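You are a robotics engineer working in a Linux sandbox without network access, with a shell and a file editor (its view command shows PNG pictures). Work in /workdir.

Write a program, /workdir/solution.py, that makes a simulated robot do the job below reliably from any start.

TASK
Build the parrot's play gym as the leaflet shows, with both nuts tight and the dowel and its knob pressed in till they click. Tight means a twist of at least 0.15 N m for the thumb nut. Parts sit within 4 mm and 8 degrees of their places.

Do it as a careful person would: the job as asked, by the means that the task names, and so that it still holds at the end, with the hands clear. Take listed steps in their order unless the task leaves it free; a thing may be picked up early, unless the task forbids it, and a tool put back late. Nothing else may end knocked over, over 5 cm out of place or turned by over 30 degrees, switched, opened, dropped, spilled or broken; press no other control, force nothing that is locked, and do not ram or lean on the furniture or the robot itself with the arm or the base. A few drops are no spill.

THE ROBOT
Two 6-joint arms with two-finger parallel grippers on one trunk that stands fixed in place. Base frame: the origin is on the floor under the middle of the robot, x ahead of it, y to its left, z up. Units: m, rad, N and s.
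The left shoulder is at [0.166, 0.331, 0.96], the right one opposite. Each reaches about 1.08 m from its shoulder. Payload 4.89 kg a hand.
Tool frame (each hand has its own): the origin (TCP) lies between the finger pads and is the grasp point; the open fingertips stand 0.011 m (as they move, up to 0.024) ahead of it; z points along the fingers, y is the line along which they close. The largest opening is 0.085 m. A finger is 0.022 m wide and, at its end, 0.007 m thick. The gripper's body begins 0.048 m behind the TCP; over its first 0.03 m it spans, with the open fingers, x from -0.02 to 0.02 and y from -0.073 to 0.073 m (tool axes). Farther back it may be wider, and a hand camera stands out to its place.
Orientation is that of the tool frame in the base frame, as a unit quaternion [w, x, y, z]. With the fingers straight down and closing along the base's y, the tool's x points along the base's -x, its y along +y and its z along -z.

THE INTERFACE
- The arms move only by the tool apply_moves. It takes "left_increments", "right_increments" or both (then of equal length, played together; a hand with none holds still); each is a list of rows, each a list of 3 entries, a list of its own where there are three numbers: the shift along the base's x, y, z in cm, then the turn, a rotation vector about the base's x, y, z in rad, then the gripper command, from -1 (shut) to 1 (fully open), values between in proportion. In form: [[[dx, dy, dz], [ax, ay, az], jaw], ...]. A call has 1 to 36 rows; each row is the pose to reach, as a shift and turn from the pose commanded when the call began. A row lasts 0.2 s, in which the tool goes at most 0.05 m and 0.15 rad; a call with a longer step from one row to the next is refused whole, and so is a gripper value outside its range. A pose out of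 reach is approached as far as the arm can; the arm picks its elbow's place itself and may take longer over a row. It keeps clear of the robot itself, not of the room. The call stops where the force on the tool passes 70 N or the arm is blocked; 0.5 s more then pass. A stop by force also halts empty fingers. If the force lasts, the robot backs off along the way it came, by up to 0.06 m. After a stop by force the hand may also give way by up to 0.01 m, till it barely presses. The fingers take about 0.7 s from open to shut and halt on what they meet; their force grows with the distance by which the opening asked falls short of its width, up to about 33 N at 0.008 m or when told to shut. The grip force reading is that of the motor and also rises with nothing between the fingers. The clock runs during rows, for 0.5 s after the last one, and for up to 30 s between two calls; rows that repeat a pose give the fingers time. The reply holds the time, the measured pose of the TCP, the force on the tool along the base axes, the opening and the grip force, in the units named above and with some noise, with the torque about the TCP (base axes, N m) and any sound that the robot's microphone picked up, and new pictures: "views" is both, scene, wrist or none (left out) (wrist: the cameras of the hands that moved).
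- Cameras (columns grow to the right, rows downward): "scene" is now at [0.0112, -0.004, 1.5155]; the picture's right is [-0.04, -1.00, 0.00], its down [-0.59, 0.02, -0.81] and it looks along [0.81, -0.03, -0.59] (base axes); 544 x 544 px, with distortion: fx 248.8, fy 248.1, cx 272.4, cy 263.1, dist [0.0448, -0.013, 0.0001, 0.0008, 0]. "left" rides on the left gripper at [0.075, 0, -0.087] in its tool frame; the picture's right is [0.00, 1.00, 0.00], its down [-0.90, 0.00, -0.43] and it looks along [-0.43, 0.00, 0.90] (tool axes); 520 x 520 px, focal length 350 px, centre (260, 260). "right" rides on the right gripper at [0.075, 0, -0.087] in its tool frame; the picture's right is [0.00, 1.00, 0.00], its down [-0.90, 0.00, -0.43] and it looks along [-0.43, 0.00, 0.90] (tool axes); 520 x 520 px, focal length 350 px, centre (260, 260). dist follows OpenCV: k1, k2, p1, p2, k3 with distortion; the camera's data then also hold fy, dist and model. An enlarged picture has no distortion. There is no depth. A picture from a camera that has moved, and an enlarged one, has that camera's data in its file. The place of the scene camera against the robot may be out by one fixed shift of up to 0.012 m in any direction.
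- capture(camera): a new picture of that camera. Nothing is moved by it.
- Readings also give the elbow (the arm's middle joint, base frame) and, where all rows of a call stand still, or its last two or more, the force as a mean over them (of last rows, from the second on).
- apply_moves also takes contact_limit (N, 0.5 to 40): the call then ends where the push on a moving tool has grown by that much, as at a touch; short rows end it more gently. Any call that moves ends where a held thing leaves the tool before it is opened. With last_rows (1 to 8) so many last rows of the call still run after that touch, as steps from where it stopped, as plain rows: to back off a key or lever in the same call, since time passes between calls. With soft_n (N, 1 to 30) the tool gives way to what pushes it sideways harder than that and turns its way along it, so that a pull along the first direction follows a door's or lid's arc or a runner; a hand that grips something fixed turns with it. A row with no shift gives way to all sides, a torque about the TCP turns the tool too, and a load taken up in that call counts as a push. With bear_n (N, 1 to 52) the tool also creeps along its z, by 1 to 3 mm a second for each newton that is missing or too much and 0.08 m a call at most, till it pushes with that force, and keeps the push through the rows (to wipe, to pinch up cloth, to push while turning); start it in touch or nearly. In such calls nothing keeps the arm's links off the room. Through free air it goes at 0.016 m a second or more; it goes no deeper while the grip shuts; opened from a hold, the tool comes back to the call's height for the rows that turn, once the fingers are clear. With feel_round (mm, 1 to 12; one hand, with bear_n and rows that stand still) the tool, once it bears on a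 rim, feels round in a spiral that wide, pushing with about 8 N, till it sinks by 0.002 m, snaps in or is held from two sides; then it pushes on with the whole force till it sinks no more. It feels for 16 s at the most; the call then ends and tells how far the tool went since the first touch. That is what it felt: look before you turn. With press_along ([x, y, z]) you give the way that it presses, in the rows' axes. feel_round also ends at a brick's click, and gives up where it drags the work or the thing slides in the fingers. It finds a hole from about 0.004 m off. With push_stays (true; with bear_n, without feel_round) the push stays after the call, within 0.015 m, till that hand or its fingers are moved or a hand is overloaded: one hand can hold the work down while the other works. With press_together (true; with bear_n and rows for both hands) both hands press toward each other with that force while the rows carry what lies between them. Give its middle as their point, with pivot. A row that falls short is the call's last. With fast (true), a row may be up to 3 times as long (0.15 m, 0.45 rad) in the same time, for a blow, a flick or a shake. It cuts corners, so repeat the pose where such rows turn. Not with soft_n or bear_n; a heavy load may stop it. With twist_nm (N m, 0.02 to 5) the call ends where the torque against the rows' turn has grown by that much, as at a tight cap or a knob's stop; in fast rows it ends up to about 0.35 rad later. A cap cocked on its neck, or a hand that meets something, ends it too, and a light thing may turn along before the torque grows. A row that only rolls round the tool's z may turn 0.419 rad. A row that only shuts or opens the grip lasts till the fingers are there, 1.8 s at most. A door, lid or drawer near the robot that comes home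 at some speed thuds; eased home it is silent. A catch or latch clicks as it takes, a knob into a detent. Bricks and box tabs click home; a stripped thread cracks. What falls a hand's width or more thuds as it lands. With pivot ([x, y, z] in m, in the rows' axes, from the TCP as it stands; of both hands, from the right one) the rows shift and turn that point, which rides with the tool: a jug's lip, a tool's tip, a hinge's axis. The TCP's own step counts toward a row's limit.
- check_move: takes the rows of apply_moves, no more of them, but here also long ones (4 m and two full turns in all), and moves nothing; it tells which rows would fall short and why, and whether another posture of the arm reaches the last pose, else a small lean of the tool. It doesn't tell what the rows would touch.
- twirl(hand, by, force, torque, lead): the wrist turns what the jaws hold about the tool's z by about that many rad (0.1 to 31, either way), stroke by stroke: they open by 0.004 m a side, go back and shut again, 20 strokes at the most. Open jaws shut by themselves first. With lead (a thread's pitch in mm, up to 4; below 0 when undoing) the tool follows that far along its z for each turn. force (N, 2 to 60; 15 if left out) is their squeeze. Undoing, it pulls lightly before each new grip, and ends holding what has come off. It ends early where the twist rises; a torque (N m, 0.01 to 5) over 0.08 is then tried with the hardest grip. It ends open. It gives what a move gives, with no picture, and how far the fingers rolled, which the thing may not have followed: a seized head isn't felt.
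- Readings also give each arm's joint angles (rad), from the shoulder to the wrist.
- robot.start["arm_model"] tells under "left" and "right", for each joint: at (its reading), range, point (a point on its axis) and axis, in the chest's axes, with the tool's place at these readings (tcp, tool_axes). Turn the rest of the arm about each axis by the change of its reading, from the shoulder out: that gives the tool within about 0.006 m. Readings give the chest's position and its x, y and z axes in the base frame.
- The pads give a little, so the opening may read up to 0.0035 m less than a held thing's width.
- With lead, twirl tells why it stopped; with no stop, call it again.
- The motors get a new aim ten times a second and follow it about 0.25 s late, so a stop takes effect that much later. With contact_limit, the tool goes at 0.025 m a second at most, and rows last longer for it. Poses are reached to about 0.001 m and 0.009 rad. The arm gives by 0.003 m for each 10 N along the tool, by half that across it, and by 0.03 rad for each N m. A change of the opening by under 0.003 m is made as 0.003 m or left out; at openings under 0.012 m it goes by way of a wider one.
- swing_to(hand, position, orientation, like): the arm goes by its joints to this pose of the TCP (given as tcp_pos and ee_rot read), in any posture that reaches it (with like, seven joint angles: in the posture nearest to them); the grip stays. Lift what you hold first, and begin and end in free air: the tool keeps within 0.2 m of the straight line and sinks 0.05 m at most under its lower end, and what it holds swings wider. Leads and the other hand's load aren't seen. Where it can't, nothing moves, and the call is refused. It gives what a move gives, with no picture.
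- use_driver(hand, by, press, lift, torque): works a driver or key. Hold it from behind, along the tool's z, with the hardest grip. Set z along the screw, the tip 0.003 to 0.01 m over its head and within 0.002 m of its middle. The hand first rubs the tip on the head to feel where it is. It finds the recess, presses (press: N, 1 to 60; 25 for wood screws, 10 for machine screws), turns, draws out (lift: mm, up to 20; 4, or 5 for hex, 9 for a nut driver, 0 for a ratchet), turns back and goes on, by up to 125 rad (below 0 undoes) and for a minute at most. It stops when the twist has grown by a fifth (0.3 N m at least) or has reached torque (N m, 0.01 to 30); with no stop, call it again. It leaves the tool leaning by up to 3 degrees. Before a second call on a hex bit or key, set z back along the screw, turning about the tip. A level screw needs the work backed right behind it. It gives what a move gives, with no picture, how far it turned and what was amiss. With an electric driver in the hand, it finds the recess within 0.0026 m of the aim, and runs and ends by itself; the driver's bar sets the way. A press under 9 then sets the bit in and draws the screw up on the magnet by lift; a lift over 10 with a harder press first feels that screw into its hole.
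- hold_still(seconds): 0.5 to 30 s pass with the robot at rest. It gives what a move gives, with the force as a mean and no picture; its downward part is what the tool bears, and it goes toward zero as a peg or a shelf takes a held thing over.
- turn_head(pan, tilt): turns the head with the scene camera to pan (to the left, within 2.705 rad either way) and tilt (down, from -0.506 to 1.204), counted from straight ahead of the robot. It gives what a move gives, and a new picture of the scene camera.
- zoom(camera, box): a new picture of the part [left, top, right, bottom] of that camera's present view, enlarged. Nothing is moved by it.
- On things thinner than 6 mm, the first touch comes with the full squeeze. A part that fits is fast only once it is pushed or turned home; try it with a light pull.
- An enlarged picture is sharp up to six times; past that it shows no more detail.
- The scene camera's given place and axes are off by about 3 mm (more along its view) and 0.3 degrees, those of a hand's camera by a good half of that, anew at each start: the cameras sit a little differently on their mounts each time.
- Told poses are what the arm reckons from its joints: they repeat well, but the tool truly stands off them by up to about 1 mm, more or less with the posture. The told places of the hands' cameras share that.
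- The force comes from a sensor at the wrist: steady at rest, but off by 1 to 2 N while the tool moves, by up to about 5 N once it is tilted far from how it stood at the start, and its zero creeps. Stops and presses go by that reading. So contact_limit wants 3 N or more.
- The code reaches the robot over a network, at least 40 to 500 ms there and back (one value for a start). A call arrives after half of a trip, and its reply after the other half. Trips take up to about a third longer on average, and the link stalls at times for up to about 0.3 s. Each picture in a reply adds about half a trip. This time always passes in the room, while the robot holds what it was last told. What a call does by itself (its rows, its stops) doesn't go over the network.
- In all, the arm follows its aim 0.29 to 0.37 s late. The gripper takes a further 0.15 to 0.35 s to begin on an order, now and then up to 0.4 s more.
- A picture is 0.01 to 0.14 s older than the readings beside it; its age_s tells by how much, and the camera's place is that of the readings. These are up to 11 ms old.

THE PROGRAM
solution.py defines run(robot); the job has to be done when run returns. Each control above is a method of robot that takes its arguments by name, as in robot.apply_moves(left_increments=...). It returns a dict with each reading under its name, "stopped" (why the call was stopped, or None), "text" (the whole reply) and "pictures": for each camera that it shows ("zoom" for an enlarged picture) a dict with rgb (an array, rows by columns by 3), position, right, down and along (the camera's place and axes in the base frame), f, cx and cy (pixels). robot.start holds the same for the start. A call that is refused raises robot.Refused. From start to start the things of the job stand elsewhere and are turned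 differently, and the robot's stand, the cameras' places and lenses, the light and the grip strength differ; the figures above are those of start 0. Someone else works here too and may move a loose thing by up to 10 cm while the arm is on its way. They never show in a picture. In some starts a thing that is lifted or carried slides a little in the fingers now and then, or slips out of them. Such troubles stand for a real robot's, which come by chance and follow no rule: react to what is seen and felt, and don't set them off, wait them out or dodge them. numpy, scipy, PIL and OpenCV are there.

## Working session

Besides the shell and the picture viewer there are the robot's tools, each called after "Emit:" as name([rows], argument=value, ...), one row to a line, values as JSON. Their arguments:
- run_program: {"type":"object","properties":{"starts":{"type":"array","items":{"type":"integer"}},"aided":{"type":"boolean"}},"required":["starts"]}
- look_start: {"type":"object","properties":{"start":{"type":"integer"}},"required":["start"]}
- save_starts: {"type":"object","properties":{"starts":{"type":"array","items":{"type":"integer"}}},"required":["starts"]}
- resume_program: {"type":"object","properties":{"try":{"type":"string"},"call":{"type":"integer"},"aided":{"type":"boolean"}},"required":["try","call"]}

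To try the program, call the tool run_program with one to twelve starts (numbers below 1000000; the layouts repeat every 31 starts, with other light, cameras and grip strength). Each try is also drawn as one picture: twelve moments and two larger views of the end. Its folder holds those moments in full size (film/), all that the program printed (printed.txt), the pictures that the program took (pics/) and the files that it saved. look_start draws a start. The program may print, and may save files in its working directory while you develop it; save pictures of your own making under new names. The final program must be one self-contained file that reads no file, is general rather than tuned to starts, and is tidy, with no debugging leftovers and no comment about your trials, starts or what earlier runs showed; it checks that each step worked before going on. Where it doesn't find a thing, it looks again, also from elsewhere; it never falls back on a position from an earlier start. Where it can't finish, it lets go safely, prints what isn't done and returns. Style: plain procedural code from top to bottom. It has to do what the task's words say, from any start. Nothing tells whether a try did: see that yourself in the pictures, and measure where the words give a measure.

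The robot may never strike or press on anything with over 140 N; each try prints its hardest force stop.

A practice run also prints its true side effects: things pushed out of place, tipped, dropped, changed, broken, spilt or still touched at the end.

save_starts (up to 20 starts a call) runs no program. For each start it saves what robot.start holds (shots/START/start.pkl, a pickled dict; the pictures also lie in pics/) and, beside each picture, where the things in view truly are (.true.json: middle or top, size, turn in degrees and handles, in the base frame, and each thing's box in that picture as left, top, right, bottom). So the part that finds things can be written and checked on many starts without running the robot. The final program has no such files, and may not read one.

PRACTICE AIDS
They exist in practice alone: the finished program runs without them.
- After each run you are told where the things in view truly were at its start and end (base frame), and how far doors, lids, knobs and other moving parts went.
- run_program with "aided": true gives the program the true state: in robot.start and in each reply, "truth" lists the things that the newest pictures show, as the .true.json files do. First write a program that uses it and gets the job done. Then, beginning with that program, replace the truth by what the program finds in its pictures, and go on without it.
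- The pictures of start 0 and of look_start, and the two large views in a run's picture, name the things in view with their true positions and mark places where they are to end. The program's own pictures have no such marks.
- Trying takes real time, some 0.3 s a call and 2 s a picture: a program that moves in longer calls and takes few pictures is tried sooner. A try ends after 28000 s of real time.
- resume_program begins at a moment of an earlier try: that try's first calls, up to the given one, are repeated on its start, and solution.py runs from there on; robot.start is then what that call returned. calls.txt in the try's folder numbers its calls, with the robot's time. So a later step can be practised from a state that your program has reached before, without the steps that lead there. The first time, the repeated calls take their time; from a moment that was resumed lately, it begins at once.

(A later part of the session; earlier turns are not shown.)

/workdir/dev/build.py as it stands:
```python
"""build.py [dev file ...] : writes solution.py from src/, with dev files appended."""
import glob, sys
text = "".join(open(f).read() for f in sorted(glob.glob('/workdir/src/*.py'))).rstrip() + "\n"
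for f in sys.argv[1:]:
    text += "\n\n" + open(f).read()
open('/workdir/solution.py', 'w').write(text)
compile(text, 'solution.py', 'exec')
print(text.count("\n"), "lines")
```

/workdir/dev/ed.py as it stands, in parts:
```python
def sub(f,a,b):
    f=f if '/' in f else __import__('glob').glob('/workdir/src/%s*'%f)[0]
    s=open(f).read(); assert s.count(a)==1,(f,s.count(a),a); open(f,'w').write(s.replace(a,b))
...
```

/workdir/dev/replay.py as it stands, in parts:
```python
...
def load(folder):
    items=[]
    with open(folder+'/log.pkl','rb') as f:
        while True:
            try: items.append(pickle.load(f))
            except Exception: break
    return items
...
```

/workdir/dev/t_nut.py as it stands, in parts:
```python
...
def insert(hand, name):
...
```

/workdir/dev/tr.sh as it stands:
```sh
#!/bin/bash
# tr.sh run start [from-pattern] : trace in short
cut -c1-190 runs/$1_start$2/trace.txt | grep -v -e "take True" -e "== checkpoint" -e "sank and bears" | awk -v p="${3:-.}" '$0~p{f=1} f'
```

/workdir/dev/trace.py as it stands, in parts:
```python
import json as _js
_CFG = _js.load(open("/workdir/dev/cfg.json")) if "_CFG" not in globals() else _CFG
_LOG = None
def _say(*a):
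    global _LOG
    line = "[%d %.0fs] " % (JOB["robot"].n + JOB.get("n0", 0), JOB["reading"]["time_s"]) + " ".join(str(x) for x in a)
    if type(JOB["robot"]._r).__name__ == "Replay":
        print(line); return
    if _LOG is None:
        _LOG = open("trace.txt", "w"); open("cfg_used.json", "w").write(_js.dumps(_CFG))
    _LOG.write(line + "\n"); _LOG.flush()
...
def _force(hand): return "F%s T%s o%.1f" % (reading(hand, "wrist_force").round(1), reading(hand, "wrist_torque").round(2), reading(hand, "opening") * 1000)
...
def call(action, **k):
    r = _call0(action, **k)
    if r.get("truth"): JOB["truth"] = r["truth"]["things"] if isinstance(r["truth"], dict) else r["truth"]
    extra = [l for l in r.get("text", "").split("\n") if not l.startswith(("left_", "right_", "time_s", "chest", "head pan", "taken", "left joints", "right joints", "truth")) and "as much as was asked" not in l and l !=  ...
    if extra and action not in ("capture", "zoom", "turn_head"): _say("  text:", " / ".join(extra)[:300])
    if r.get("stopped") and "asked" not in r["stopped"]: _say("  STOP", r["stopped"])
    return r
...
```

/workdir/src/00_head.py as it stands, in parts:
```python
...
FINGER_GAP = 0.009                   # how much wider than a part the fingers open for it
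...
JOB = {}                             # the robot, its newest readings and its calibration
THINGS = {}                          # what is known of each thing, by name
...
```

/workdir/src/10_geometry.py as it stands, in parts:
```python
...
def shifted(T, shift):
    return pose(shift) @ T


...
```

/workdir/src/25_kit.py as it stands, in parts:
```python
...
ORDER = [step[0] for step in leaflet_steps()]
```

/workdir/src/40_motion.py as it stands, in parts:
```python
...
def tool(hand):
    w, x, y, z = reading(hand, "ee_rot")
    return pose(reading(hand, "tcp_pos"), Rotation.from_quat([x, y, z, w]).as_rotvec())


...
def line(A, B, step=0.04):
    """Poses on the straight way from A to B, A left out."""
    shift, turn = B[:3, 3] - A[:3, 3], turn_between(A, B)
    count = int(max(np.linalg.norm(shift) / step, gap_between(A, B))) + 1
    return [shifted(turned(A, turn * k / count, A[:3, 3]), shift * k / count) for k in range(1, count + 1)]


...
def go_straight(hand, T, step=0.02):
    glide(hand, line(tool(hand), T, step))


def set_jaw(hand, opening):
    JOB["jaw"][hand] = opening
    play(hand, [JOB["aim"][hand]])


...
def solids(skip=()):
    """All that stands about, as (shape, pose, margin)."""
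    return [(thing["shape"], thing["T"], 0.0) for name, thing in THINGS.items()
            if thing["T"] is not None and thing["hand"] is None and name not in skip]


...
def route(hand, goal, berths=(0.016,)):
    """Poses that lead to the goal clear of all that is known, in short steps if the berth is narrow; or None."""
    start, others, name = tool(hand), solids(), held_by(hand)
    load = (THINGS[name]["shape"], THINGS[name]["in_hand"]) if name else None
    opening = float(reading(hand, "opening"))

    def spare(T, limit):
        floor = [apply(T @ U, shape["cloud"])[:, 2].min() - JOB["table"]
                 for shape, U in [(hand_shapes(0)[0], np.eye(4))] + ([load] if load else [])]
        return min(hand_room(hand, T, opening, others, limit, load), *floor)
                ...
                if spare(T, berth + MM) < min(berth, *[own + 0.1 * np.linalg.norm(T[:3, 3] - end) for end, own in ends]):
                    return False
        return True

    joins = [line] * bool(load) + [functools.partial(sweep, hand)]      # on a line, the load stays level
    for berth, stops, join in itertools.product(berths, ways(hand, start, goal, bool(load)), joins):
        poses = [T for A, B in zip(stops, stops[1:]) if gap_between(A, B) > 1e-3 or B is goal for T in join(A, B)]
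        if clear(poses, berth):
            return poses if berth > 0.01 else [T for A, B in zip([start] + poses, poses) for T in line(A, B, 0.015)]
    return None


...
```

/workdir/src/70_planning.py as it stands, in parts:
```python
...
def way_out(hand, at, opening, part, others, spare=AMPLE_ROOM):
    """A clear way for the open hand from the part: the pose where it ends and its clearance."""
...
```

```bash
cd /workdir && dev/tr.sh 029 70 'plan yellow rung' | cut -c1-200 | sed -n 1,45p; echo; for s in 70 71 72 73 74 75; do grep -h -A9 "OFFSET" runs/029_start$s/trace.txt | grep -e "lower\|bear \|inspect\|MISHAP\|OFFSET" | cut -c1-150; done
```

```text
[350 1034s] plan yellow rung left c1.1 t0 a0 undr s0.605 -> t0 a0 undr s0.723  grip [ 0.  0. 17.] (0s)
[352 1041s]  sight yellow rung True d(-1.5 -1.0 0.0 | 0.0 0.0 0.1) ERR(-0.3 0.2 0.1 t0)
[358 1055s]  in hand 0.87 0.82 d(1.0 -0.2 0.0 | 0.0 0.0 -0.0) ERR(-0.4 -0.4 -0.6 t0)
[360 1060s]  in hand 0.90 0.83 d(0.0 -0.0 -0.0 | 0.0 0.0 -0.0) ERR(-0.4 -0.5 -0.7 t0)
[361 1067s]  lower short -1.1 dF [ 0.  -0.1  0.6] stopped
[364 1071s]  inspect yellow rung True 0.93 (rival 0.84) d(0.3 0.2 -0.9 | 0.3 0.1 0.0) ERR(-0.7 -0.5 0.6 t7)
[368 1078s]  stock
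[368 1078s] plan green rung None
[368 1078s] plan SHIFT green rung None
[368 1078s] plan ASKEW green rung None
[368 1078s] plan DRAG green rung (1040 324 750 y38 l88) None 1s
[368 1078s] MISHAP in fetch there is no grip for the green rung
[373 1092s]  confirm scene ['(1041 324 749 y26 l0)', '(1041 324 749 y26 l0)', '(1039 324 750 y38 l88)'] -> (1040 324 749 y26 l0) 0.90 all ['0.90', '0.90', '0.87', '0.80', '0.80', '0.80'] own
[373 1092s]  locate green rung True (1040 324 749 y26 l0) None ERR(-1.2 -0.1 0.1 t0)
[373 1092s]  stock
[373 1092s] plan green rung left c4.3 t31 a-52 undr s0.793 -> t31 a-18 undr s0.644 STAGE(725.0 -125.0 749.1 y60.0 l0.0) grip [-3.  4. 22.] (1s)
[375 1105s]  sight green rung True d(-0.1 0.7 0.0 | 0.0 0.0 -0.0) ERR(-1.3 0.5 0.1 t0)
[381 1123s]  in hand 0.92 0.77 d(0.6 -1.0 -0.1 | 0.0 0.0 0.0) ERR(-1.4 -0.4 -0.4 t0)
[383 1126s]  in hand 0.94 0.88 d(0.0 -0.0 -0.0 | 0.0 0.0 0.0) ERR(-1.0 0.1 -1.4 t0)
[384 1130s]  lower short -0.0 dF [0.3 0.1 0.7] stopped
[386 1134s] plan green rung left c1.0 t0 a0 undr s0.751 -> t0 a0 undr s0.758  grip [ 0.  0. 17.] (0s)
[388 1136s]  sight green rung True d(0.1 -0.6 0.0 | 0.0 0.0 0.2) ERR(-0.9 0.4 0.1 t0)
[394 1150s]  in hand 0.87 0.81 d(-0.3 -0.1 -0.0 | 0.0 0.0 -0.0) ERR(-0.4 -0.1 -0.3 t0)
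[396 1154s]  in hand 0.94 0.87 d(-0.0 0.0 -0.0 | 0.0 0.0 -0.0) ERR(-0.4 -0.1 -0.9 t0)
[397 1161s]  lower short -0.8 dF [ 0.3 -0.1  1.2] stopped
[400 1165s]  inspect green rung True 0.88 (rival 0.81) d(-0.3 -0.5 -1.1 | 0.1 0.0 0.1) ERR(-0.2 0.7 0.6 t0)
[404 1172s]  stock
[404 1172s] plan blue rung left c2.4 t13 a-174 undr s0.566 -> t13 a2 undr s0.735  grip [-5.  0. 20.] (0s)
[406 1180s]  sight blue rung True d(-1.4 -1.3 0.0 | 0.0 0.0 -0.0) ERR(-1.0 -0.3 0.1 t0)
[412 1199s]  in hand 0.91 0.85 d(0.0 0.0 -0.0 | 0.0 0.0 -0.0) ERR(-1.0 -0.3 -0.6 t0)
[414 1203s]  in hand 0.91 0.85 d(-0.0 0.0 -0.0 | 0.0 0.0 0.0) ERR(-0.8 0.0 -0.9 t0)
[415 1210s]  lower short -1.1 dF [-0.3  0.2  0.2] stopped
[418 1214s]  inspect blue rung True 0.85 (rival 0.72) d(0.4 -0.2 -0.9 | 0.5 0.3 0.5) ERR(-1.6 0.5 0.6 t4)
[422 1221s]  stock
[422 1221s] plan dowel left c2.4 t30 a-1 undr s0.631 -> t30 a2 undr s0.666  grip [-10.   0.  39.] (2s)
[424 1230s]  sight dowel True d(-0.6 -0.0 0.0 | 0.0 0.0 0.0) true?
[430 1245s]  in hand 0.81 0.74 d(1.9 0.8 -0.0 | 0.0 -0.0 0.0) true?
[432 1248s]  in hand 0.87 0.78 d(-0.0 0.1 -0.0 | 0.0 -0.0 0.0) true?
[433 1253s]  lower short 11.7 dF [ 0.9 -0.8  0.8] stopped
[434 1255s]  bear 10 {} d(0.3 -0.5 -7.4 | -0.2 -0.5 0.1) F[ 2.8 -2.   7.2] T[-0.1  -0.08 -0.01] o10.0 short 4.4
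[437 1261s]   text: heard: snap
[437 1261s]  bear 18 {} d(-0.5 -0.3 -5.6 | 0.1 -0.4 0.1) F[ 1.6 -1.1 13.6] T[-0.02 -0.08  0.03] o10.0 short -1.0
[445 1275s]  mate dowel d(-0.2 -0.4 0.0 | -0.3 -1.4 -0.0) lean 1.46
[445 1275s]  base True d(1.0 0.2 0.0 | 0.0 0.0 0.1) ERR(-0.7 0.7 0.1 t0)
[445 1275s]  mate dowel d(0.1 0.3 0.0 | -0.3 0.3 0.0) lean 1.31

[291 894s] OFFSET right ladder side [0.003 0.    0.   ]
[292 899s]  lower short 11.2 dF [-0.7 -0.3  1. ] stopped
[293 901s]  bear 10 {} d(-0.3 -0.3 -0.2 | -0.0 -0.1 0.1) F[-4.4  1.3  8.7] T[0.   0.2  0.02] o12.0 short 11.0
[294 905s]  bear 12 {'feel_round': 4} d(-2.1 0.7 -12.4 | -0.4 -0.6 -0.2) F[-0.5  0.1  2. ] T[0.03 0.27 0.02] o12.0 short -1.4
[299 914s]  inspect right ladder side True 0.89 (rival 0.46) d(-0.2 0.5 -1.4 | -0.1 0.3 0.7) ERR(-1.6 -0.8 0.6 t0)
[313 945s] OFFSET left ladder side [-0.003 -0.    -0.   ]
[314 949s]  lower short 12.2 dF [0.5 0.3 1.4] stopped
[315 952s]  bear 10 {} d(0.2 0.0 -0.1 | -0.1 -0.0 -0.0) F[0.1 0.5 9.3] T[0.02 0.33 0.03] o12.0 short 12.1
[316 957s]  bear 12 {'feel_round': 4} d(1.8 -0.6 -13.9 | 0.0 -3.0 -0.6) F[0.4 0.4 1. ] T[0.04 0.02 0.03] o12.0 short -0.5
[320 965s]  inspect left ladder side True 0.90 (rival 0.50) d(-0.5 0.7 -1.4 | -0.1 0.3 0.4) ERR(-1.5 -1.3 0.6 t0)
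[341 908s] OFFSET right ladder side [0.003 0.    0.   ]
[342 912s]  lower short 11.1 dF [-0.4  0.1  1. ] stopped
[343 914s]  bear 10 {} d(-0.4 -0.3 -0.3 | 0.1 -0.1 0.1) F[-4.8  0.3  8.8] T[0.14 0.16 0.04] o11.8 short 10.8
[344 921s]  bear 12 {'feel_round': 4} d(-1.7 1.9 -12.0 | -0.9 -0.4 0.0) F[-0.2  0.4  0.4] T[ 0.02  0.01 -0.04] o11.8 short -1.3
[348 928s]  inspect right ladder side True 0.91 (rival 0.54) d(-0.1 0.1 -1.4 | -0.2 0.3 0.2) ERR(-0.5 -0.7 1.4 t0)
[362 956s] OFFSET left ladder side [-0.003 -0.    -0.   ]
[363 960s]  lower short 12.1 dF [ 0.  -0.1  1.6] stopped
[364 962s]  bear 10 {} d(0.1 -0.1 0.0 | -0.0 0.1 0.0) F[-0.9  0.5  9.3] T[ 0.04  0.22 -0.05] o11.8 short 12.1
[365 970s]  bear 12 {'feel_round': 4} d(2.4 1.0 -14.0 | -1.4 -3.6 0.3) F[-1.5  0.8  2.9] T[ 0.    0.14 -0.06] o11.8 short -0.4
[370 978s]  inspect left ladder side True 0.90 (rival 0.57) d(-0.4 0.8 -1.1 | -0.1 0.2 0.5) ERR(-0.2 -1.5 1.4 t0)
[277 768s] OFFSET right ladder side [0.003 0.    0.   ]
[278 771s]  lower short 14.2 dF [-0.5  0.5  1.3] stopped
[279 773s]  bear 10 {} d(-0.3 -0.3 -0.2 | 0.1 -0.1 0.1) F[-5.4  1.3 11.4] T[0.03 0.09 0.11] o11.9 short 14.0
[280 777s]  bear 12 {'feel_round': 4} d(-3.3 0.7 -11.8 | -0.8 -1.8 -0.2) F[-0.7  0.2  1.7] T[-0.05 -0.04  0.1 ] o11.9 short 2.0
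[285 784s]  inspect right ladder side True 0.88 (rival 0.63) d(-0.0 -0.2 -1.0 | -0.2 0.4 0.1) ERR(-0.7 0.2 0.3 t0)
[299 812s] OFFSET left ladder side [-0.003 -0.    -0.   ]
[300 816s]  lower short 10.4 dF [2.7 0.  0.9] stopped
[301 818s]  bear 10 {} d(-0.2 0.2 -8.4 | -0.1 0.0 -0.0) F[3.6 0.1 1.1] T[-0.09 -0.2   0.06] o11.9 short 2.0
[302 836s]  bear 12 {'feel_round': 4} d(-3.5 -1.4 -4.0 | -0.3 0.8 1.9) F[-6.6  0.7  8.9] T[ 0.09  0.09 -0.24] o11.9 short -2.3
[308 845s]  inspect left ladder side True 0.94 (rival 0.52) d(0.3 0.2 -0.8 | -0.0 0.3 0.7) ERR(-0.9 0.1 0.3 t0)
[313 871s] OFFSET right ladder side [0.003 0.    0.   ]
[314 875s]  lower short 11.7 dF [ 0.5 -0.5  0.6] stopped
[315 877s]  bear 10 {} d(0.1 -0.2 0.0 | 0.1 -0.1 0.1) F[-4.7  1.9  9.2] T[-0.13 -0.07  0.01] o12.2 short 11.7
[316 894s]  bear 12 {'feel_round': 4} d(3.1 -1.0 -4.4 | 0.9 0.6 -0.0) F[-5.1  6.   8. ] T[ 0.15 -0.1  -0.03] o12.2 short 7.4
[323 908s]  lower short 6.4 dF [-0.1  0.8  2.4] stopped
[324 910s]  bear 10 {} d(-0.3 -0.2 -0.1 | 0.1 -0.1 0.0) F[-3.5  1.3  9.6] T[-0.04 -0.18 -0.01] o12.2 short 6.3
[378 1126s] OFFSET left ladder side [-0.003 -0.    -0.   ]
[379 1130s]  lower short 10.3 dF [2.4 0.4 1.2] stopped
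[380 1132s]  bear 10 {} d(0.3 -0.1 -0.7 | -0.0 -0.4 0.0) F[3.1 2.3 9.6] T[-0.25 -0.28 -0.13] o12.2 short 9.7
[381 1136s]  bear 12 {'feel_round': 4} d(0.0 0.8 -10.7 | -0.5 0.8 0.3) F[-1.1  3.   1.9] T[-0.25 -0.09 -0.13] o12.2 short -1.3
[386 1145s]  inspect left ladder side True 0.90 (rival 0.52) d(0.1 0.9 -0.8 | 0.2 0.1 0.5) ERR(-0.2 0.0 0.7 t0)
[287 866s] OFFSET right ladder side [0.003 0.    0.   ]
[288 871s]  lower short 11.1 dF [ 0.2 -0.1  1.3] stopped
[289 873s]  bear 10 {} d(-0.4 -0.3 -0.5 | 0.1 0.0 0.0) F[-3.9  1.8 10.6] T[-0.13  0.39  0.  ] o12.0 short 10.6
[290 877s]  bear 12 {'feel_round': 4} d(-1.8 0.1 -11.5 | -0.3 -0.6 -0.6) F[0.4 1.7 1.6] T[-0.24  0.1  -0.03] o12.0 short -1.0
[294 884s]  inspect right ladder side True 0.87 (rival 0.55) d(-0.3 0.3 -1.0 | -0.3 0.2 0.3) ERR(-0.6 -1.9 0.5 t0)
[308 915s] OFFSET left ladder side [-0.003 -0.    -0.   ]
[309 920s]  lower short 10.7 dF [ 1.4  0.6 -0.3] stopped
[310 922s]  bear 10 {} d(0.6 -0.1 -0.8 | 0.1 -0.5 0.0) F[4.8 2.2 9.2] T[-0.25  0.02 -0.09] o12.0 short 10.1
[311 925s]  bear 12 {'feel_round': 4} d(0.5 0.2 -10.9 | -0.1 0.6 -0.0) F[0.7 1.8 2.6] T[-0.26  0.15 -0.05] o12.0 short -1.0
[316 934s]  inspect left ladder side True 0.90 (rival 0.57) d(-0.5 0.8 -0.8 | -0.2 0.1 0.9) ERR(-0.9 -2.6 0.5 t0)
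[332 833s] OFFSET right ladder side [0.003 0.    0.   ]
[333 837s]  lower short 11.5 dF [-1.3 -0.2  0.6] stopped
[334 839s]  bear 10 {} d(-0.4 -0.4 -0.5 | 0.1 0.0 0.0) F[-5.2  1.3 10.1] T[0.06 0.19 0.04] o12.2 short 11.0
[335 846s]  bear 12 {'feel_round': 4} d(-2.1 2.3 -12.3 | -1.1 -1.5 -0.3) F[-0.5 -0.4  1.6] T[0.05 0.07 0.04] o12.2 short -1.4
[340 853s]  inspect right ladder side True 0.85 (rival 0.46) d(-0.0 0.0 -1.4 | 0.1 0.3 -0.5) ERR(-0.8 0.3 0.7 t0)
[354 880s] OFFSET left ladder side [-0.003 -0.    -0.   ]
[355 883s]  lower short 10.9 dF [1.6 0.1 1. ] stopped
[356 885s]  bear 10 {} d(0.5 0.0 -1.0 | 0.1 -0.6 0.0) F[4.5 0.1 9.5] T[ 0.09 -0.26 -0.01] o12.2 short 10.2
[357 888s]  bear 12 {'feel_round': 4} d(0.7 -0.2 -11.2 | -0.3 0.4 0.3) F[-0.5 -0.1  1.2] T[ 0.03 -0.06  0.03] o12.2 short -1.2
[362 896s]  inspect left ladder side True 0.92 (rival 0.47) d(-0.5 0.8 -1.2 | -0.1 0.2 0.8) ERR(0.1 -1.7 0.7 t0)
```

```bash
cd /workdir && for k in rung post perch side block wheel hexagon cup; do echo -n "$k: "; grep -h "inspect .*$k True" runs/02[569]_start*/trace.txt | grep -o " t[0-9]*)" | tr -d ' t)' | sort -n | uniq -c | awk '{printf "%s°x%s ",$2,$1}'; echo; done; for d in runs/02[569]_start*; do grep -B4 "inspect .* rung True.* t\([4-9]\|[1-9][0-9]\))" $d/trace.txt | grep -v "^--" | sed "s/^/$(basename $d) /" | cut -c1-170; done | head -80; dev/tr.sh 029 73 'OFFSET right' | cut -c1-170 | head -50
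```

```text
rung: 0°x19 1°x11 2°x3 3°x7 4°x10 5°x3 6°x5 7°x4 8°x7 9°x5 35°x1 89°x1 98°x1 
post: 0°x42 
perch: 0°x21 
side: 0°x38 
block: 0°x21 1°x15 2°x2 
wheel: 0°x22 1°x14 2°x1 3°x1 
hexagon: 0°x11 1°x6 2°x1 3°x1 
cup: 0°x36 
025_start32 [318 852s]  in hand 0.80 0.69 d(0.6 -0.8 -0.0 | 0.0 0.0 -0.0) ERR(0.6 0.0 0.5 t0)
025_start32 [318 852s]  base True d(-0.7 0.2 0.0 | 0.0 0.0 0.2) ERR(0.4 -0.1 0.6 t0)
025_start32 [320 856s]  in hand 0.82 0.82 d(0.1 -0.0 -0.0 | 0.0 -0.0 0.0) ERR(0.5 -0.1 0.1 t0)
025_start32 [321 862s]  lower short -0.8 dF [0.3 0.5 0.1] stopped
025_start32 [324 865s]  inspect red rung True 0.98 (rival 0.73) d(0.5 0.2 -1.3 | 0.0 0.5 0.0) ERR(-0.0 -0.5 1.1 t4)
025_start32 [377 994s]  bear 10 {} d(0.8 -0.2 -7.7 | -0.3 -0.4 0.1) F[-0.5  0.6  9.9] T[-0.13 -0.12  0.09] o14.0 short 5.0
025_start32 [378 997s]   text: the left tool went since the first touch: [-0.0007, -0.0007, -0.0084]
025_start32 [378 997s]   STOP stopped in row 7 (left hand): it sank and bears again, or is held from two sides; the commanded pose is now the measured one
025_start32 [378 997s]  bear 12 {'feel_round': 4} d(-0.8 -0.6 -8.3 | 3.7 -0.2 -0.5) F[-0.9  0.8 -0.1] T[-0.09 -0.09  0.01] o13.7 short -3.2
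025_start32 [381 1001s]  inspect blue rung True 0.71 (rival 0.37) d(-0.3 -0.5 -0.8 | -0.1 -0.1 0.2) ERR(0.8 0.5 1.1 t9)
025_start36 [326 999s]  take True F[-0.4 -0.7  1.2] T[ 0.12 -0.08 -0.05] o13.9
025_start36 [328 1003s]  in hand 0.87 0.77 d(-0.3 0.8 -0.0 | 0.0 -0.0 -0.0) ERR(-0.2 -0.3 -1.0 t0)
025_start36 [330 1007s]  in hand 0.90 0.82 d(0.1 -0.0 -0.0 | 0.0 -0.0 0.0) ERR(0.3 -0.4 -0.2 t0)
025_start36 [331 1014s]  lower short -1.3 dF [-0.1  0.   0.5] stopped
025_start36 [334 1017s]  inspect green rung True 0.88 (rival 0.60) d(-0.3 -0.4 -0.1 | 0.2 -0.6 0.2) ERR(0.6 0.5 0.1 t4)
025_start37 [399 1043s]  take True F[-0.6 -0.5 -0.5] T[ 0.1  -0.05 -0.01] o14.1
025_start37 [401 1049s]  in hand 0.87 0.81 d(-0.1 -0.1 0.0 | -0.0 -0.0 0.1) ERR(-0.7 -0.3 -0.6 t0)
025_start37 [403 1052s]  in hand 0.90 0.84 d(-0.0 -0.2 -0.0 | 0.0 -0.0 0.1) ERR(-0.6 0.1 -0.5 t0)
025_start37 [404 1057s]  lower short -1.0 dF [-0.4  0.1  0.8] stopped
025_start37 [407 1060s]  inspect yellow rung True 0.72 (rival 0.64) d(-0.6 -0.2 -0.5 | -0.1 -0.3 -0.4) ERR(0.1 0.7 0.5 t6)
025_start38 [350 862s]  take True F[0.2 0.7 0.1] T[-0.1   0.04  0.  ] o14.0
025_start38 [352 865s]  in hand 0.87 0.80 d(1.0 -0.5 0.0 | -0.0 0.0 -0.0) ERR(-0.3 -1.0 -0.3 t1)
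025_start38 [354 868s]  in hand 0.91 0.86 d(0.0 -0.2 0.0 | -0.0 0.0 -0.0) ERR(-0.1 -1.2 0.3 t0)
025_start38 [355 873s]  lower short -1.2 dF [0.  0.5 0.9] stopped
025_start38 [358 876s]  inspect red rung True 0.90 (rival 0.52) d(0.4 0.2 -1.2 | 0.0 0.5 0.1) ERR(-0.9 -0.3 1.0 t6)
025_start38 [406 979s]  in hand 0.85 0.74 d(0.2 0.2 0.1 | -0.0 0.0 0.0) ERR(-1.1 -0.8 -0.2 t0)
025_start38 [408 982s]  in hand 0.85 0.73 d(0.0 -0.2 0.0 | -0.0 0.0 0.0) ERR(-1.1 -1.2 0.4 t1)
025_start38 [409 986s]  lower short 13.9 dF [ 0.4 -0.1 -0.1] stopped
025_start38 [410 988s]  bear 10 {} d(0.2 -0.1 -15.8 | 0.3 -0.4 -0.2) F[ 1.4 -0.5  7.4] T[ 0.11 -0.11 -0.07] o14.0 short -1.9
025_start38 [415 993s]  inspect blue rung True 0.80 (rival 0.69) d(0.1 0.2 -0.7 | 0.2 0.4 0.3) ERR(-0.6 -0.4 1.0 t9)
025_start39 [351 901s]  take True F[0.4 0.1 0.1] T[-0.05  0.05  0.03] o13.9
025_start39 [353 906s]  in hand 0.87 0.81 d(0.3 -0.3 -0.0 | 0.0 -0.0 -0.0) ERR(-0.6 -0.1 -0.0 t0)
025_start39 [355 909s]  in hand 0.90 0.83 d(0.0 0.1 0.0 | -0.0 0.0 -0.0) ERR(0.2 0.3 0.0 t0)
025_start39 [356 915s]  lower short -0.9 dF [-0.6  0.3  1.7] stopped
025_start39 [359 918s]  inspect yellow rung True 0.78 (rival 0.74) d(-0.6 0.1 -1.1 | 0.1 -0.3 -0.3) ERR(0.5 0.1 0.8 t4)
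025_start39 [391 997s]  take True F[-0.1 -0.4  0.3] T[ 0.03 -0.03  0.02] o13.9
025_start39 [393 1003s]  in hand 0.90 0.83 d(0.4 -0.1 -0.0 | 0.0 0.0 -0.0) ERR(-0.5 0.6 -0.3 t0)
025_start39 [395 1006s]  in hand 0.89 0.80 d(-0.0 0.4 -0.0 | 0.0 0.0 -0.0) ERR(-0.5 0.9 -0.0 t0)
025_start39 [396 1012s]  lower short -1.2 dF [-0.2  0.3  1.1] stopped
025_start39 [400 1016s]  inspect green rung True 0.87 (rival 0.75) d(-0.4 -0.6 -0.8 | 0.3 -0.4 -0.3) ERR(0.2 1.2 0.8 t4)
026_start33 [365 895s]  take True F[ 0.  -0.3 -0.4] T[ 0.06 -0.03 -0.02] o13.9
026_start33 [367 902s]  in hand 0.89 0.83 d(0.9 -0.4 0.0 | 0.0 0.0 -0.0) ERR(0.1 -0.0 0.3 t0)
026_start33 [369 905s]  in hand 0.90 0.84 d(0.1 -0.1 0.0 | -0.0 -0.0 -0.0) ERR(-0.1 0.1 -0.2 t0)
026_start33 [370 910s]  lower short -1.1 dF [0.5 0.2 0.8] stopped
026_start33 [373 913s]  inspect yellow rung True 0.87 (rival 0.83) d(0.3 0.2 -0.7 | 0.1 0.2 -0.0) ERR(-0.1 -0.2 1.0 t7)
026_start33 [401 970s]  take True F[ 0.  -0.3 -0.7] T[ 0.08 -0.03 -0.01] o13.9
026_start33 [403 977s]  in hand 0.93 0.87 d(0.8 -0.2 0.2 | 0.0 0.0 0.0) ERR(-0.2 0.9 0.1 t1)
026_start33 [405 980s]  in hand 0.94 0.88 d(0.0 -0.0 -0.0 | 0.0 -0.0 0.0) ERR(-0.2 0.8 0.3 t1)
026_start33 [406 986s]  lower short -0.9 dF [ 0.6 -0.8  1.5] stopped
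026_start33 [409 989s]  inspect blue rung True 0.86 (rival 0.78) d(-0.0 -0.2 -0.6 | 0.3 0.3 -0.3) ERR(-0.5 0.9 1.0 t6)
026_start35 [385 892s]  in hand 0.90 0.84 d(0.3 0.1 -0.0 | -0.0 -0.0 0.0) ERR(-0.0 0.5 0.1 t0)
026_start35 [387 895s]  in hand 0.91 0.85 d(0.0 0.0 0.0 | -0.0 -0.0 0.0) ERR(0.1 0.2 0.2 t0)
026_start35 [388 899s]  lower short 14.0 dF [ 0.   0.1 -0.7] stopped
026_start35 [389 902s]  bear 10 {} d(-0.1 -0.2 -15.2 | 0.0 0.0 0.0) F[-1.2  1.   9.6] T[-0.01  0.18  0.03] o13.5 short -1.2
026_start35 [393 905s]  inspect red rung True 0.82 (rival 0.54) d(0.3 -0.1 -1.3 | 0.1 0.3 0.1) ERR(0.1 0.5 0.7 t9)
026_start35 [421 957s]  take True F[ 0.6  1.  -0.9] T[-0.14  0.11  0.02] o14.0
026_start35 [423 963s]  in hand 0.69 0.56 d(1.0 0.0 0.0 | -0.0 -0.0 0.0) ERR(-0.6 0.7 -2.1 t9)
026_start35 [425 966s]  in hand 0.67 0.64 d(-0.0 0.1 0.0 | -0.0 -0.0 0.0) ERR(-0.6 0.5 -1.2 t10)
026_start35 [426 972s]  lower short -2.1 dF [-0.2  0.1  0.9] stopped
026_start35 [429 975s]  inspect green rung True 0.82 (rival 0.60) d(0.2 -0.0 -1.0 | 0.0 -0.2 0.1) ERR(-0.6 0.8 0.7 t9)
026_start35 [454 1029s]  in hand 0.91 0.85 d(1.2 0.4 0.3 | -0.0 -0.0 0.1) ERR(-0.3 0.7 -0.4 t91)
026_start35 [456 1032s]  in hand 0.92 0.86 d(0.0 0.0 0.0 | -0.0 -0.0 0.1) ERR(-0.4 1.0 -0.9 t90)
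026_start35 [457 1036s]  lower short 14.3 dF [ 0.2 -0.5 -0.1] stopped
026_start35 [458 1038s]  bear 10 {} d(0.5 -0.1 -16.0 | 0.2 -0.3 0.0) F[-0.5  0.9  9.1] T[-0.07  0.07 -0.01] o14.0 short -1.7
026_start35 [463 1044s]  inspect blue rung True 0.84 (rival 0.59) d(0.5 0.5 -0.6 | 0.1 0.4 0.5) ERR(-0.8 0.1 0.7 t98)
026_start41 [314 894s]  take True F[-0.3  0.7  0.3] T[-0.11 -0.03 -0.03] o14.0
026_start41 [316 898s]  in hand 0.87 0.78 d(0.2 -0.1 0.0 | -0.0 -0.0 0.0) ERR(0.2 -0.6 -0.0 t0)
026_start41 [318 901s]  in hand 0.90 0.80 d(0.0 -0.0 0.0 | -0.0 -0.0 0.0) ERR(0.4 -0.3 -0.3 t0)
026_start41 [319 908s]  lower short -1.1 dF [ 0.  -0.4 -0.4] stopped
026_start41 [322 911s]  inspect red rung True 0.78 (rival 0.66) d(-0.2 0.4 -0.9 | -0.1 -0.2 -0.0) ERR(0.8 -1.2 1.2 t4)
026_start41 [350 975s]  take True F[-0.3  0.3 -0.1] T[-0.04 -0.02 -0.01] o14.0
026_start41 [352 983s]  in hand 0.92 0.83 d(-0.2 0.1 0.0 | -0.0 0.0 -0.0) ERR(-0.4 -0.9 0.3 t1)
026_start41 [354 986s]  in hand 0.94 0.84 d(-0.0 0.1 0.0 | -0.0 0.0 -0.0) ERR(-0.2 -0.2 0.3 t0)
026_start41 [355 993s]  lower short -0.8 dF [0.5 0.6 0.5] stopped
026_start41 [358 996s]  inspect green rung True 0.84 (rival 0.55) d(-0.3 0.6 -1.2 | -0.0 -0.4 0.1) ERR(0.9 -1.2 1.2 t4)
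026_start41 [368 1018s]  take True F[-0.3  0.4  0.8] T[-0.1   0.02 -0.02] o14.0
026_start41 [370 1025s]  in hand 0.82 0.75 d(0.4 -0.1 0.1 | -0.0 -0.0 0.0) ERR(0.7 -1.1 -0.9 t2)
026_start41 [372 1028s]  in hand 0.83 0.77 d(0.0 -0.0 -0.0 | -0.0 -0.0 0.0) ERR(-0.1 -1.2 -0.2 t2)
026_start41 [373 1035s]  lower short -1.5 dF [-0.5  0.3  0.3] stopped
026_start41 [376 1038s]  inspect blue rung True 0.88 (rival 0.56) d(-0.0 0.2 -0.9 | -0.0 -0.4 0.3) ERR(0.7 -0.9 1.2 t5)
[313 871s] OFFSET right ladder side [0.003 0.    0.   ]
[314 875s]  lower short 11.7 dF [ 0.5 -0.5  0.6] stopped
[315 877s]  bear 10 {} d(0.1 -0.2 0.0 | 0.1 -0.1 0.1) F[-4.7  1.9  9.2] T[-0.13 -0.07  0.01] o12.2 short 11.7
[316 894s]   text: the left tool went since the first touch: [0.0031, -0.0008, -0.0042]
[316 894s]  bear 12 {'feel_round': 4} d(3.1 -1.0 -4.4 | 0.9 0.6 -0.0) F[-5.1  6.   8. ] T[ 0.15 -0.1  -0.03] o12.2 short 7.4
[320 899s]  in hand 0.55 0.57 0.58 0.02 d(2.5 0.1 -1.7 | 0.2 -2.5 -0.1) ERR(-1.1 1.0 -2.9 t7)
[322 903s]  in hand 0.85 0.78 d(0.1 0.2 -0.0 | 0.0 -0.0 -0.0) ERR(-1.5 1.0 -2.4 t5)
[323 908s]  lower short 6.4 dF [-0.1  0.8  2.4] stopped
[324 910s]  bear 10 {} d(-0.3 -0.2 -0.1 | 0.1 -0.1 0.0) F[-3.5  1.3  9.6] T[-0.04 -0.18 -0.01] o12.2 short 6.3
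[325 927s]   text: the left tool went since the first touch: [-0.001, 0.0029, -0.0017]
[325 927s]  bear 12 {'feel_round': 4} d(-0.9 3.1 -1.9 | -1.2 0.5 0.3) F[-4.3 -4.7  7.1] T[-0.48  0.05 -0.02] o12.2 short 4.5
[329 932s]  in hand 0.74 0.64 d(-0.6 -0.2 -0.0 | -0.0 -0.0 0.0) ERR(-2.2 0.9 -3.3 t7)
[329 932s]  base True d(0.2 1.6 0.0 | 0.0 0.0 -0.2) ERR(-0.1 0.2 0.2 t0)
[331 935s]  in hand 0.77 0.65 d(0.0 0.2 -0.0 | 0.0 -0.0 -0.0) ERR(-1.8 1.0 -3.5 t8)
[332 940s]  lower short 4.0 dF [0.2 0.7 1.6] stopped
[333 942s]  bear 10 {} d(0.0 -0.1 -0.1 | 0.0 -0.1 -0.1) F[-2.6  2.3  9.8] T[ 0.01  0.23 -0.04] o12.2 short 3.9
[334 959s]   text: the left tool went since the first touch: [0.0029, 0.0009, 0.0]
[334 959s]  bear 12 {'feel_round': 4} d(3.2 1.0 -0.3 | 0.2 0.3 0.1) F[-6.9  4.2  9. ] T[ 0.06  0.12 -0.09] o12.2 short 3.7
[339 968s]  base True d(0.5 0.3 0.0 | 0.0 0.0 -0.2) ERR(-0.6 0.4 0.2 t0)
[339 968s]  inspect right ladder side False 0.27 (rival 0.30) d(0.2 0.3 0.4 | 0.3 -0.2 0.1) 
[339 968s] MISHAP in advance the right ladder side is not at home in its seat
[345 1010s]  confirm scene ['(826 125 830 y-0 l0)', '(826 125 830 y-0 l0)', '(833 126 818 y-0 l0)'] -> (830 126 825 y-1 l7) 0.75 all ['0.74', '0.75', '0.75'] own 181
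[345 1010s]  locate right ladder side True (830 126 825 y-1 l7) base ERR(-0.6 -0.4 -0.5 t8)
[345 1010s]  stock
[345 1010s] plan right ladder side left c0.9 t17 a0 undr s0.666 -> t10 a-1 undr s0.697  grip [14.  0. 83.] (0s)
[347 1047s]  sight right ladder side True d(-0.0 0.8 0.0 | -0.0 -0.0 -0.0) ERR(-0.6 0.4 -0.5 t8)
[353 1058s]  in hand 0.78 0.73 d(0.2 0.7 -0.0 | -0.0 -0.0 -0.0) ERR(-0.5 0.9 -0.6 t0)
[355 1061s]  in hand 0.90 0.84 d(0.1 0.1 -0.0 | 0.0 -0.0 -0.0) ERR(-1.0 1.0 -0.6 t0)
[356 1066s]  lower short 9.1 dF [ 0.5 -0.2  1.3] stopped
[357 1068s]  bear 10 {} d(-0.3 -0.3 -0.1 | 0.1 -0.2 0.0) F[-4.2  2.3  9.8] T[ 0.04 -0.13  0.06] o12.2 short 9.0
[358 1086s]   text: the left tool went since the first touch: [-0.0048, -0.0025, -0.0008]
[358 1086s]  bear 12 {'feel_round': 4} d(-4.6 -2.5 -11.1 | -0.6 -0.1 -1.4) F[-0.2 -1.7  5.7] T[-0.36 -0.43 -0.07] o12.2 short -2.1
[364 1096s]  base True d(-6.0 -4.8 0.0 | 0.0 0.0 -2.0) ERR(-0.8 0.0 0.2 t0)
[364 1096s]  inspect right ladder side True 0.90 (rival 0.64) d(-0.3 0.4 -1.5 | -0.1 0.4 0.4) ERR(-0.6 -0.6 0.7 t0)
[368 1102s]  stock
[368 1102s] plan left ladder side left c1.1 t20 a7 undr s0.690 -> t20 a-3 undr s0.598  grip [-22.   0.  59.] (1s)
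[370 1108s]  sight left ladder side True d(-0.6 -0.1 0.0 | 0.0 0.0 -0.2) ERR(-1.4 1.0 -0.3 t0)
[376 1122s]  in hand 0.87 0.64 d(0.7 1.0 0.0 | 0.0 0.0 0.0) ERR(-0.4 0.7 -0.5 t0)
[376 1122s]  base True d(0.5 0.7 0.0 | 0.0 0.0 -0.0) ERR(-0.3 0.7 0.2 t0)
[378 1126s]  in hand 0.87 0.78 d(1.1 -0.1 -0.0 | -0.0 -0.0 0.0) ERR(0.7 0.2 -0.4 t1)
[378 1126s] OFFSET left ladder side [-0.003 -0.    -0.   ]
[379 1130s]  lower short 10.3 dF [2.4 0.4 1.2] stopped
[380 1132s]  bear 10 {} d(0.3 -0.1 -0.7 | -0.0 -0.4 0.0) F[3.1 2.3 9.6] T[-0.25 -0.28 -0.13] o12.2 short 9.7
[381 1136s]   text: the left tool went since the first touch: [0.0, 0.0008, -0.0106]
[381 1136s]  bear 12 {'feel_round': 4} d(0.0 0.8 -10.7 | -0.5 0.8 0.3) F[-1.1  3.   1.9] T[-0.25 -0.09 -0.13] o12.2 short -1.3
[386 1145s]  base True d(-1.6 -0.7 0.0 | 0.0 0.0 0.2) ERR(-0.7 -0.2 0.2 t0)
[386 1145s]  inspect left ladder side True 0.90 (rival 0.52) d(0.1 0.9 -0.8 | 0.2 0.1 0.5) ERR(-0.2 0.0 0.7 t0)
[390 1151s]  stock
[390 1151s] plan red rung left c1.2 t0 a0 undr s0.487 -> t0 a0 undr s0.660  grip [ 0.  0. 17.] (0s)
[392 1158s]  sight red rung True d(-0.2 0.4 0.0 | 0.0 0.0 0.1) ERR(-0.6 0.6 0.2 t0)
```

```bash
cd /workdir && python - <<'E'
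import json,glob
f=sorted(glob.glob('/workdir/shots/*/pics/*scene*.true.json'))[0]; d=json.load(open(f)); t=d['things'] if isinstance(d,dict) else d
print([x for x in t if 'rung' in x['name']][0])
E
cat > dev/t_roll.py <<'E'
def _probe(tag, hand, name):
    call("capture", camera=hand)
    u = [u for u in JOB["truth"] if u["name"] == name]
    s = [u for u in JOB["truth"] if u["name"] == "ladder side"]
    _say("  PROBE", tag, name, u and (u[0]["centre"], u[0]["tilt"], u[0].get("turn")), [(x["centre"], x["tilt"]) for x in s], _force(hand))
_let_go0 = let_go
def let_go(hand, name):
    thing = THINGS[name]
    if thing["kind"] != "rung" or thing["on"] != "base": return _let_go0(hand, name)
    _probe("held", hand, name)
    thing.update(hand=None, last=thing["T"])
    opening = thing["width"] + FINGER_GAP
    set_jaw(hand, opening)
    _probe("open", hand, name)
    call("hold_still", seconds=3)
    _probe("wait", hand, name)
    away = way_out(hand, tool(hand), opening, [(thing["shape"], thing["T"], 0.0)], solids([name]))[0]
    go_straight(hand, shifted(tool(hand), -0.05 * tool(hand)[:3, 2]) if away is None else away, 0.012)
    _probe("away", hand, name)
    for n in ORDER[:ORDER.index(name)]:
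        if "rung" in n: _probe("earlier", hand, n)
_lower0 = lower
def lower(hand, name, *a):
    r = _lower0(hand, name, *a)
    if THINGS[name]["kind"] == "rung": _probe("lowered", hand, name)
    return r
E
python - <<'E'
import sys; sys.path.insert(0,'/workdir/dev')
from ed import *
sub('40','''            return poses if berth > 0.01 else [T for A, B in zip([start] + poses, poses) for T in line(A, B, 0.015)]''',
'''            slow = load or berth < 0.01
            return [T for A, B in zip([start] + poses, poses) for T in line(A, B, 0.014)] if slow else poses''')
sub('40','''"""Poses that lead to the goal clear of all that is known, in short steps if the berth is narrow; or None."""''',
'''"""Poses that lead to the goal clear of all that is known, slowly with a load or a narrow berth; or None."""''')
E
echo '{"skip":["right post","left post","perch","left nut","right nut"],"until":"dowel"}' > dev/cfg.json && python dev/build.py dev/rec.py dev/trace.py dev/t_steps.py dev/t_roll.py; sed -n 183,194p src/70_planning.py >/dev/null
```

```text
{'name': 'red rung', 'centre': [0.671, 0.272, 0.749], 'size': [0.113, 0.019, 0.019], 'yaw': -95.0, 'tilt': 0, 'foot_top_z': [0.74, 0.759], 'box': [178, 317, 208, 325]}
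2772 lines
```

Emit:
run_program(starts=[70,73], aided=true)

```text
start 70: the program ran to its end; ended at 614 s after 197 calls; force stops 0; side effects: none; picture: runs/030_start70/film.png
truly, at the start (base frame, m): play gym base middle [0.874, 0.046, 0.752], turned -88.0 degrees; perch post middle [0.88, 0.448, 0.841], turned -91.0 degrees; perch post middle [0.955, 0.446, 0.841], turned -91.0 degrees; long perch middle [0.717, 0.121, 0.749], turned -89.0 degrees; ladder side middle [0.914, 0.391, 0.814], turned -91.0 degrees; ladder side middle [0.912, 0.337, 0.814], turned -91.0 degrees; red rung middle [0.755, 0.524, 0.749], turned 50.0 degrees; yellow rung middle [0.773, 0.368, 0.749], turned 128.0 degrees; green rung middle [1.041, 0.324, 0.749], turned -64.0 degrees; blue rung middle [0.673, 0.433, 0.749], turned 96.0 degrees; blue chew block middle [1.035, -0.13, 0.749], turned 123.0 degrees; orange chew wheel middle [0.666, -0.217, 0.748], turned -18.0 degrees; purple chew block middle [0.656, -0.145, 0.749], turned -73.0 degrees; yellow chew wheel middle [0.745, -0.232, 0.748], turned 66.0 degrees; red chew block middle [1.029, -0.196, 0.749], turned 137.0 degrees; feed cup middle [0.852, -0.211, 0.758], turned 106.0 degrees
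truly, at the end (base frame, m): play gym base middle [0.874, 0.046, 0.752], turned -88.0 degrees; perch post middle [0.88, 0.448, 0.841], turned -91.0 degrees; perch post middle [0.955, 0.446, 0.841], turned -91.0 degrees; long perch middle [0.717, 0.121, 0.749], turned -89.0 degrees; ladder side middle [0.845, 0.087, 0.817], turned -88.0 degrees; ladder side middle [0.843, 0.153, 0.817], turned -88.0 degrees; red rung middle [0.796, 0.118, 0.798], turned -88.0 degrees; yellow rung middle [0.829, 0.119, 0.824], turned 92.0 degrees; green rung middle [1.041, 0.324, 0.749], turned -64.0 degrees; blue rung middle [0.673, 0.433, 0.749], turned 96.0 degrees; blue chew block middle [1.035, -0.13, 0.749], turned 123.0 degrees; orange chew wheel middle [0.666, -0.217, 0.748], turned -18.0 degrees; purple chew block middle [0.656, -0.145, 0.749], turned -73.0 degrees; yellow chew wheel middle [0.745, -0.232, 0.748], turned 66.0 degrees; red chew block middle [1.029, -0.196, 0.749], turned 137.0 degrees; feed cup middle [0.852, -0.211, 0.758], turned 106.0 degrees
the red rung is not where it was
there is no grip for the green rung
there is no grip for the green rung
there is no grip for the green rung
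there is no grip for the green rung
there is no grip for the green rung
there is no grip for the green rung
there is no grip for the green rung
there is no grip for the green rung
gave up green rung
Not built in: green rung, blue rung, dowel, blue block, orange wheel, purple hexagon, yellow wheel, red block, green knob, back cup, front cup

start 73: the program ran to its end; ended at 503 s after 209 calls; force stops 0; side effects: none; picture: runs/030_start73/film.png
truly, at the start (base frame, m): play gym base middle [0.856, 0.081, 0.752], turned -90.0 degrees; perch post middle [0.902, 0.43, 0.841], turned -83.0 degrees; perch post middle [0.977, 0.44, 0.841], turned -83.0 degrees; long perch middle [0.693, 0.096, 0.749], turned -86.0 degrees; ladder side middle [0.944, 0.379, 0.814], turned -83.0 degrees; ladder side middle [0.951, 0.325, 0.814], turned -83.0 degrees; red rung middle [0.638, 0.259, 0.749], turned -94.0 degrees; yellow rung middle [0.812, 0.396, 0.749], turned 70.0 degrees; green rung middle [0.727, 0.295, 0.749], turned -18.0 degrees; blue rung middle [0.805, 0.578, 0.749], turned 111.0 degrees; blue chew block middle [0.914, -0.127, 0.749], turned -98.0 degrees; orange chew wheel middle [0.801, -0.29, 0.748], turned -1.0 degrees; purple chew block middle [0.693, -0.339, 0.749], turned 164.0 degrees; yellow chew wheel middle [0.841, -0.133, 0.748], turned -99.0 degrees; red chew block middle [0.717, -0.11, 0.749], turned -116.0 degrees; feed cup middle [0.783, -0.206, 0.758], turned -151.0 degrees
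truly, at the end (base frame, m): play gym base middle [0.856, 0.081, 0.752], turned -90.0 degrees; perch post middle [0.902, 0.43, 0.841], turned -83.0 degrees; perch post middle [0.977, 0.44, 0.841], turned -83.0 degrees; long perch middle [0.693, 0.096, 0.749], turned -86.0 degrees; ladder side middle [0.829, 0.124, 0.817], turned -90.0 degrees; ladder side middle [0.829, 0.19, 0.817], turned -90.0 degrees; red rung middle [0.781, 0.157, 0.798], turned 90.0 degrees; yellow rung middle [0.813, 0.156, 0.824], turned -90.0 degrees; green rung middle [0.845, 0.157, 0.85], turned -90.0 degrees; blue rung middle [0.878, 0.158, 0.876], turned -90.0 degrees; blue chew block middle [0.914, -0.127, 0.749], turned -98.0 degrees; orange chew wheel middle [0.801, -0.29, 0.748], turned -1.0 degrees; purple chew block middle [0.693, -0.339, 0.749], turned 164.0 degrees; yellow chew wheel middle [0.841, -0.133, 0.748], turned -99.0 degrees; red chew block middle [0.717, -0.11, 0.749], turned -116.0 degrees; feed cup middle [0.783, -0.206, 0.758], turned -151.0 degrees
Not built in: dowel, blue block, orange wheel, purple hexagon, yellow wheel, red block, green knob, back cup, front cup
```

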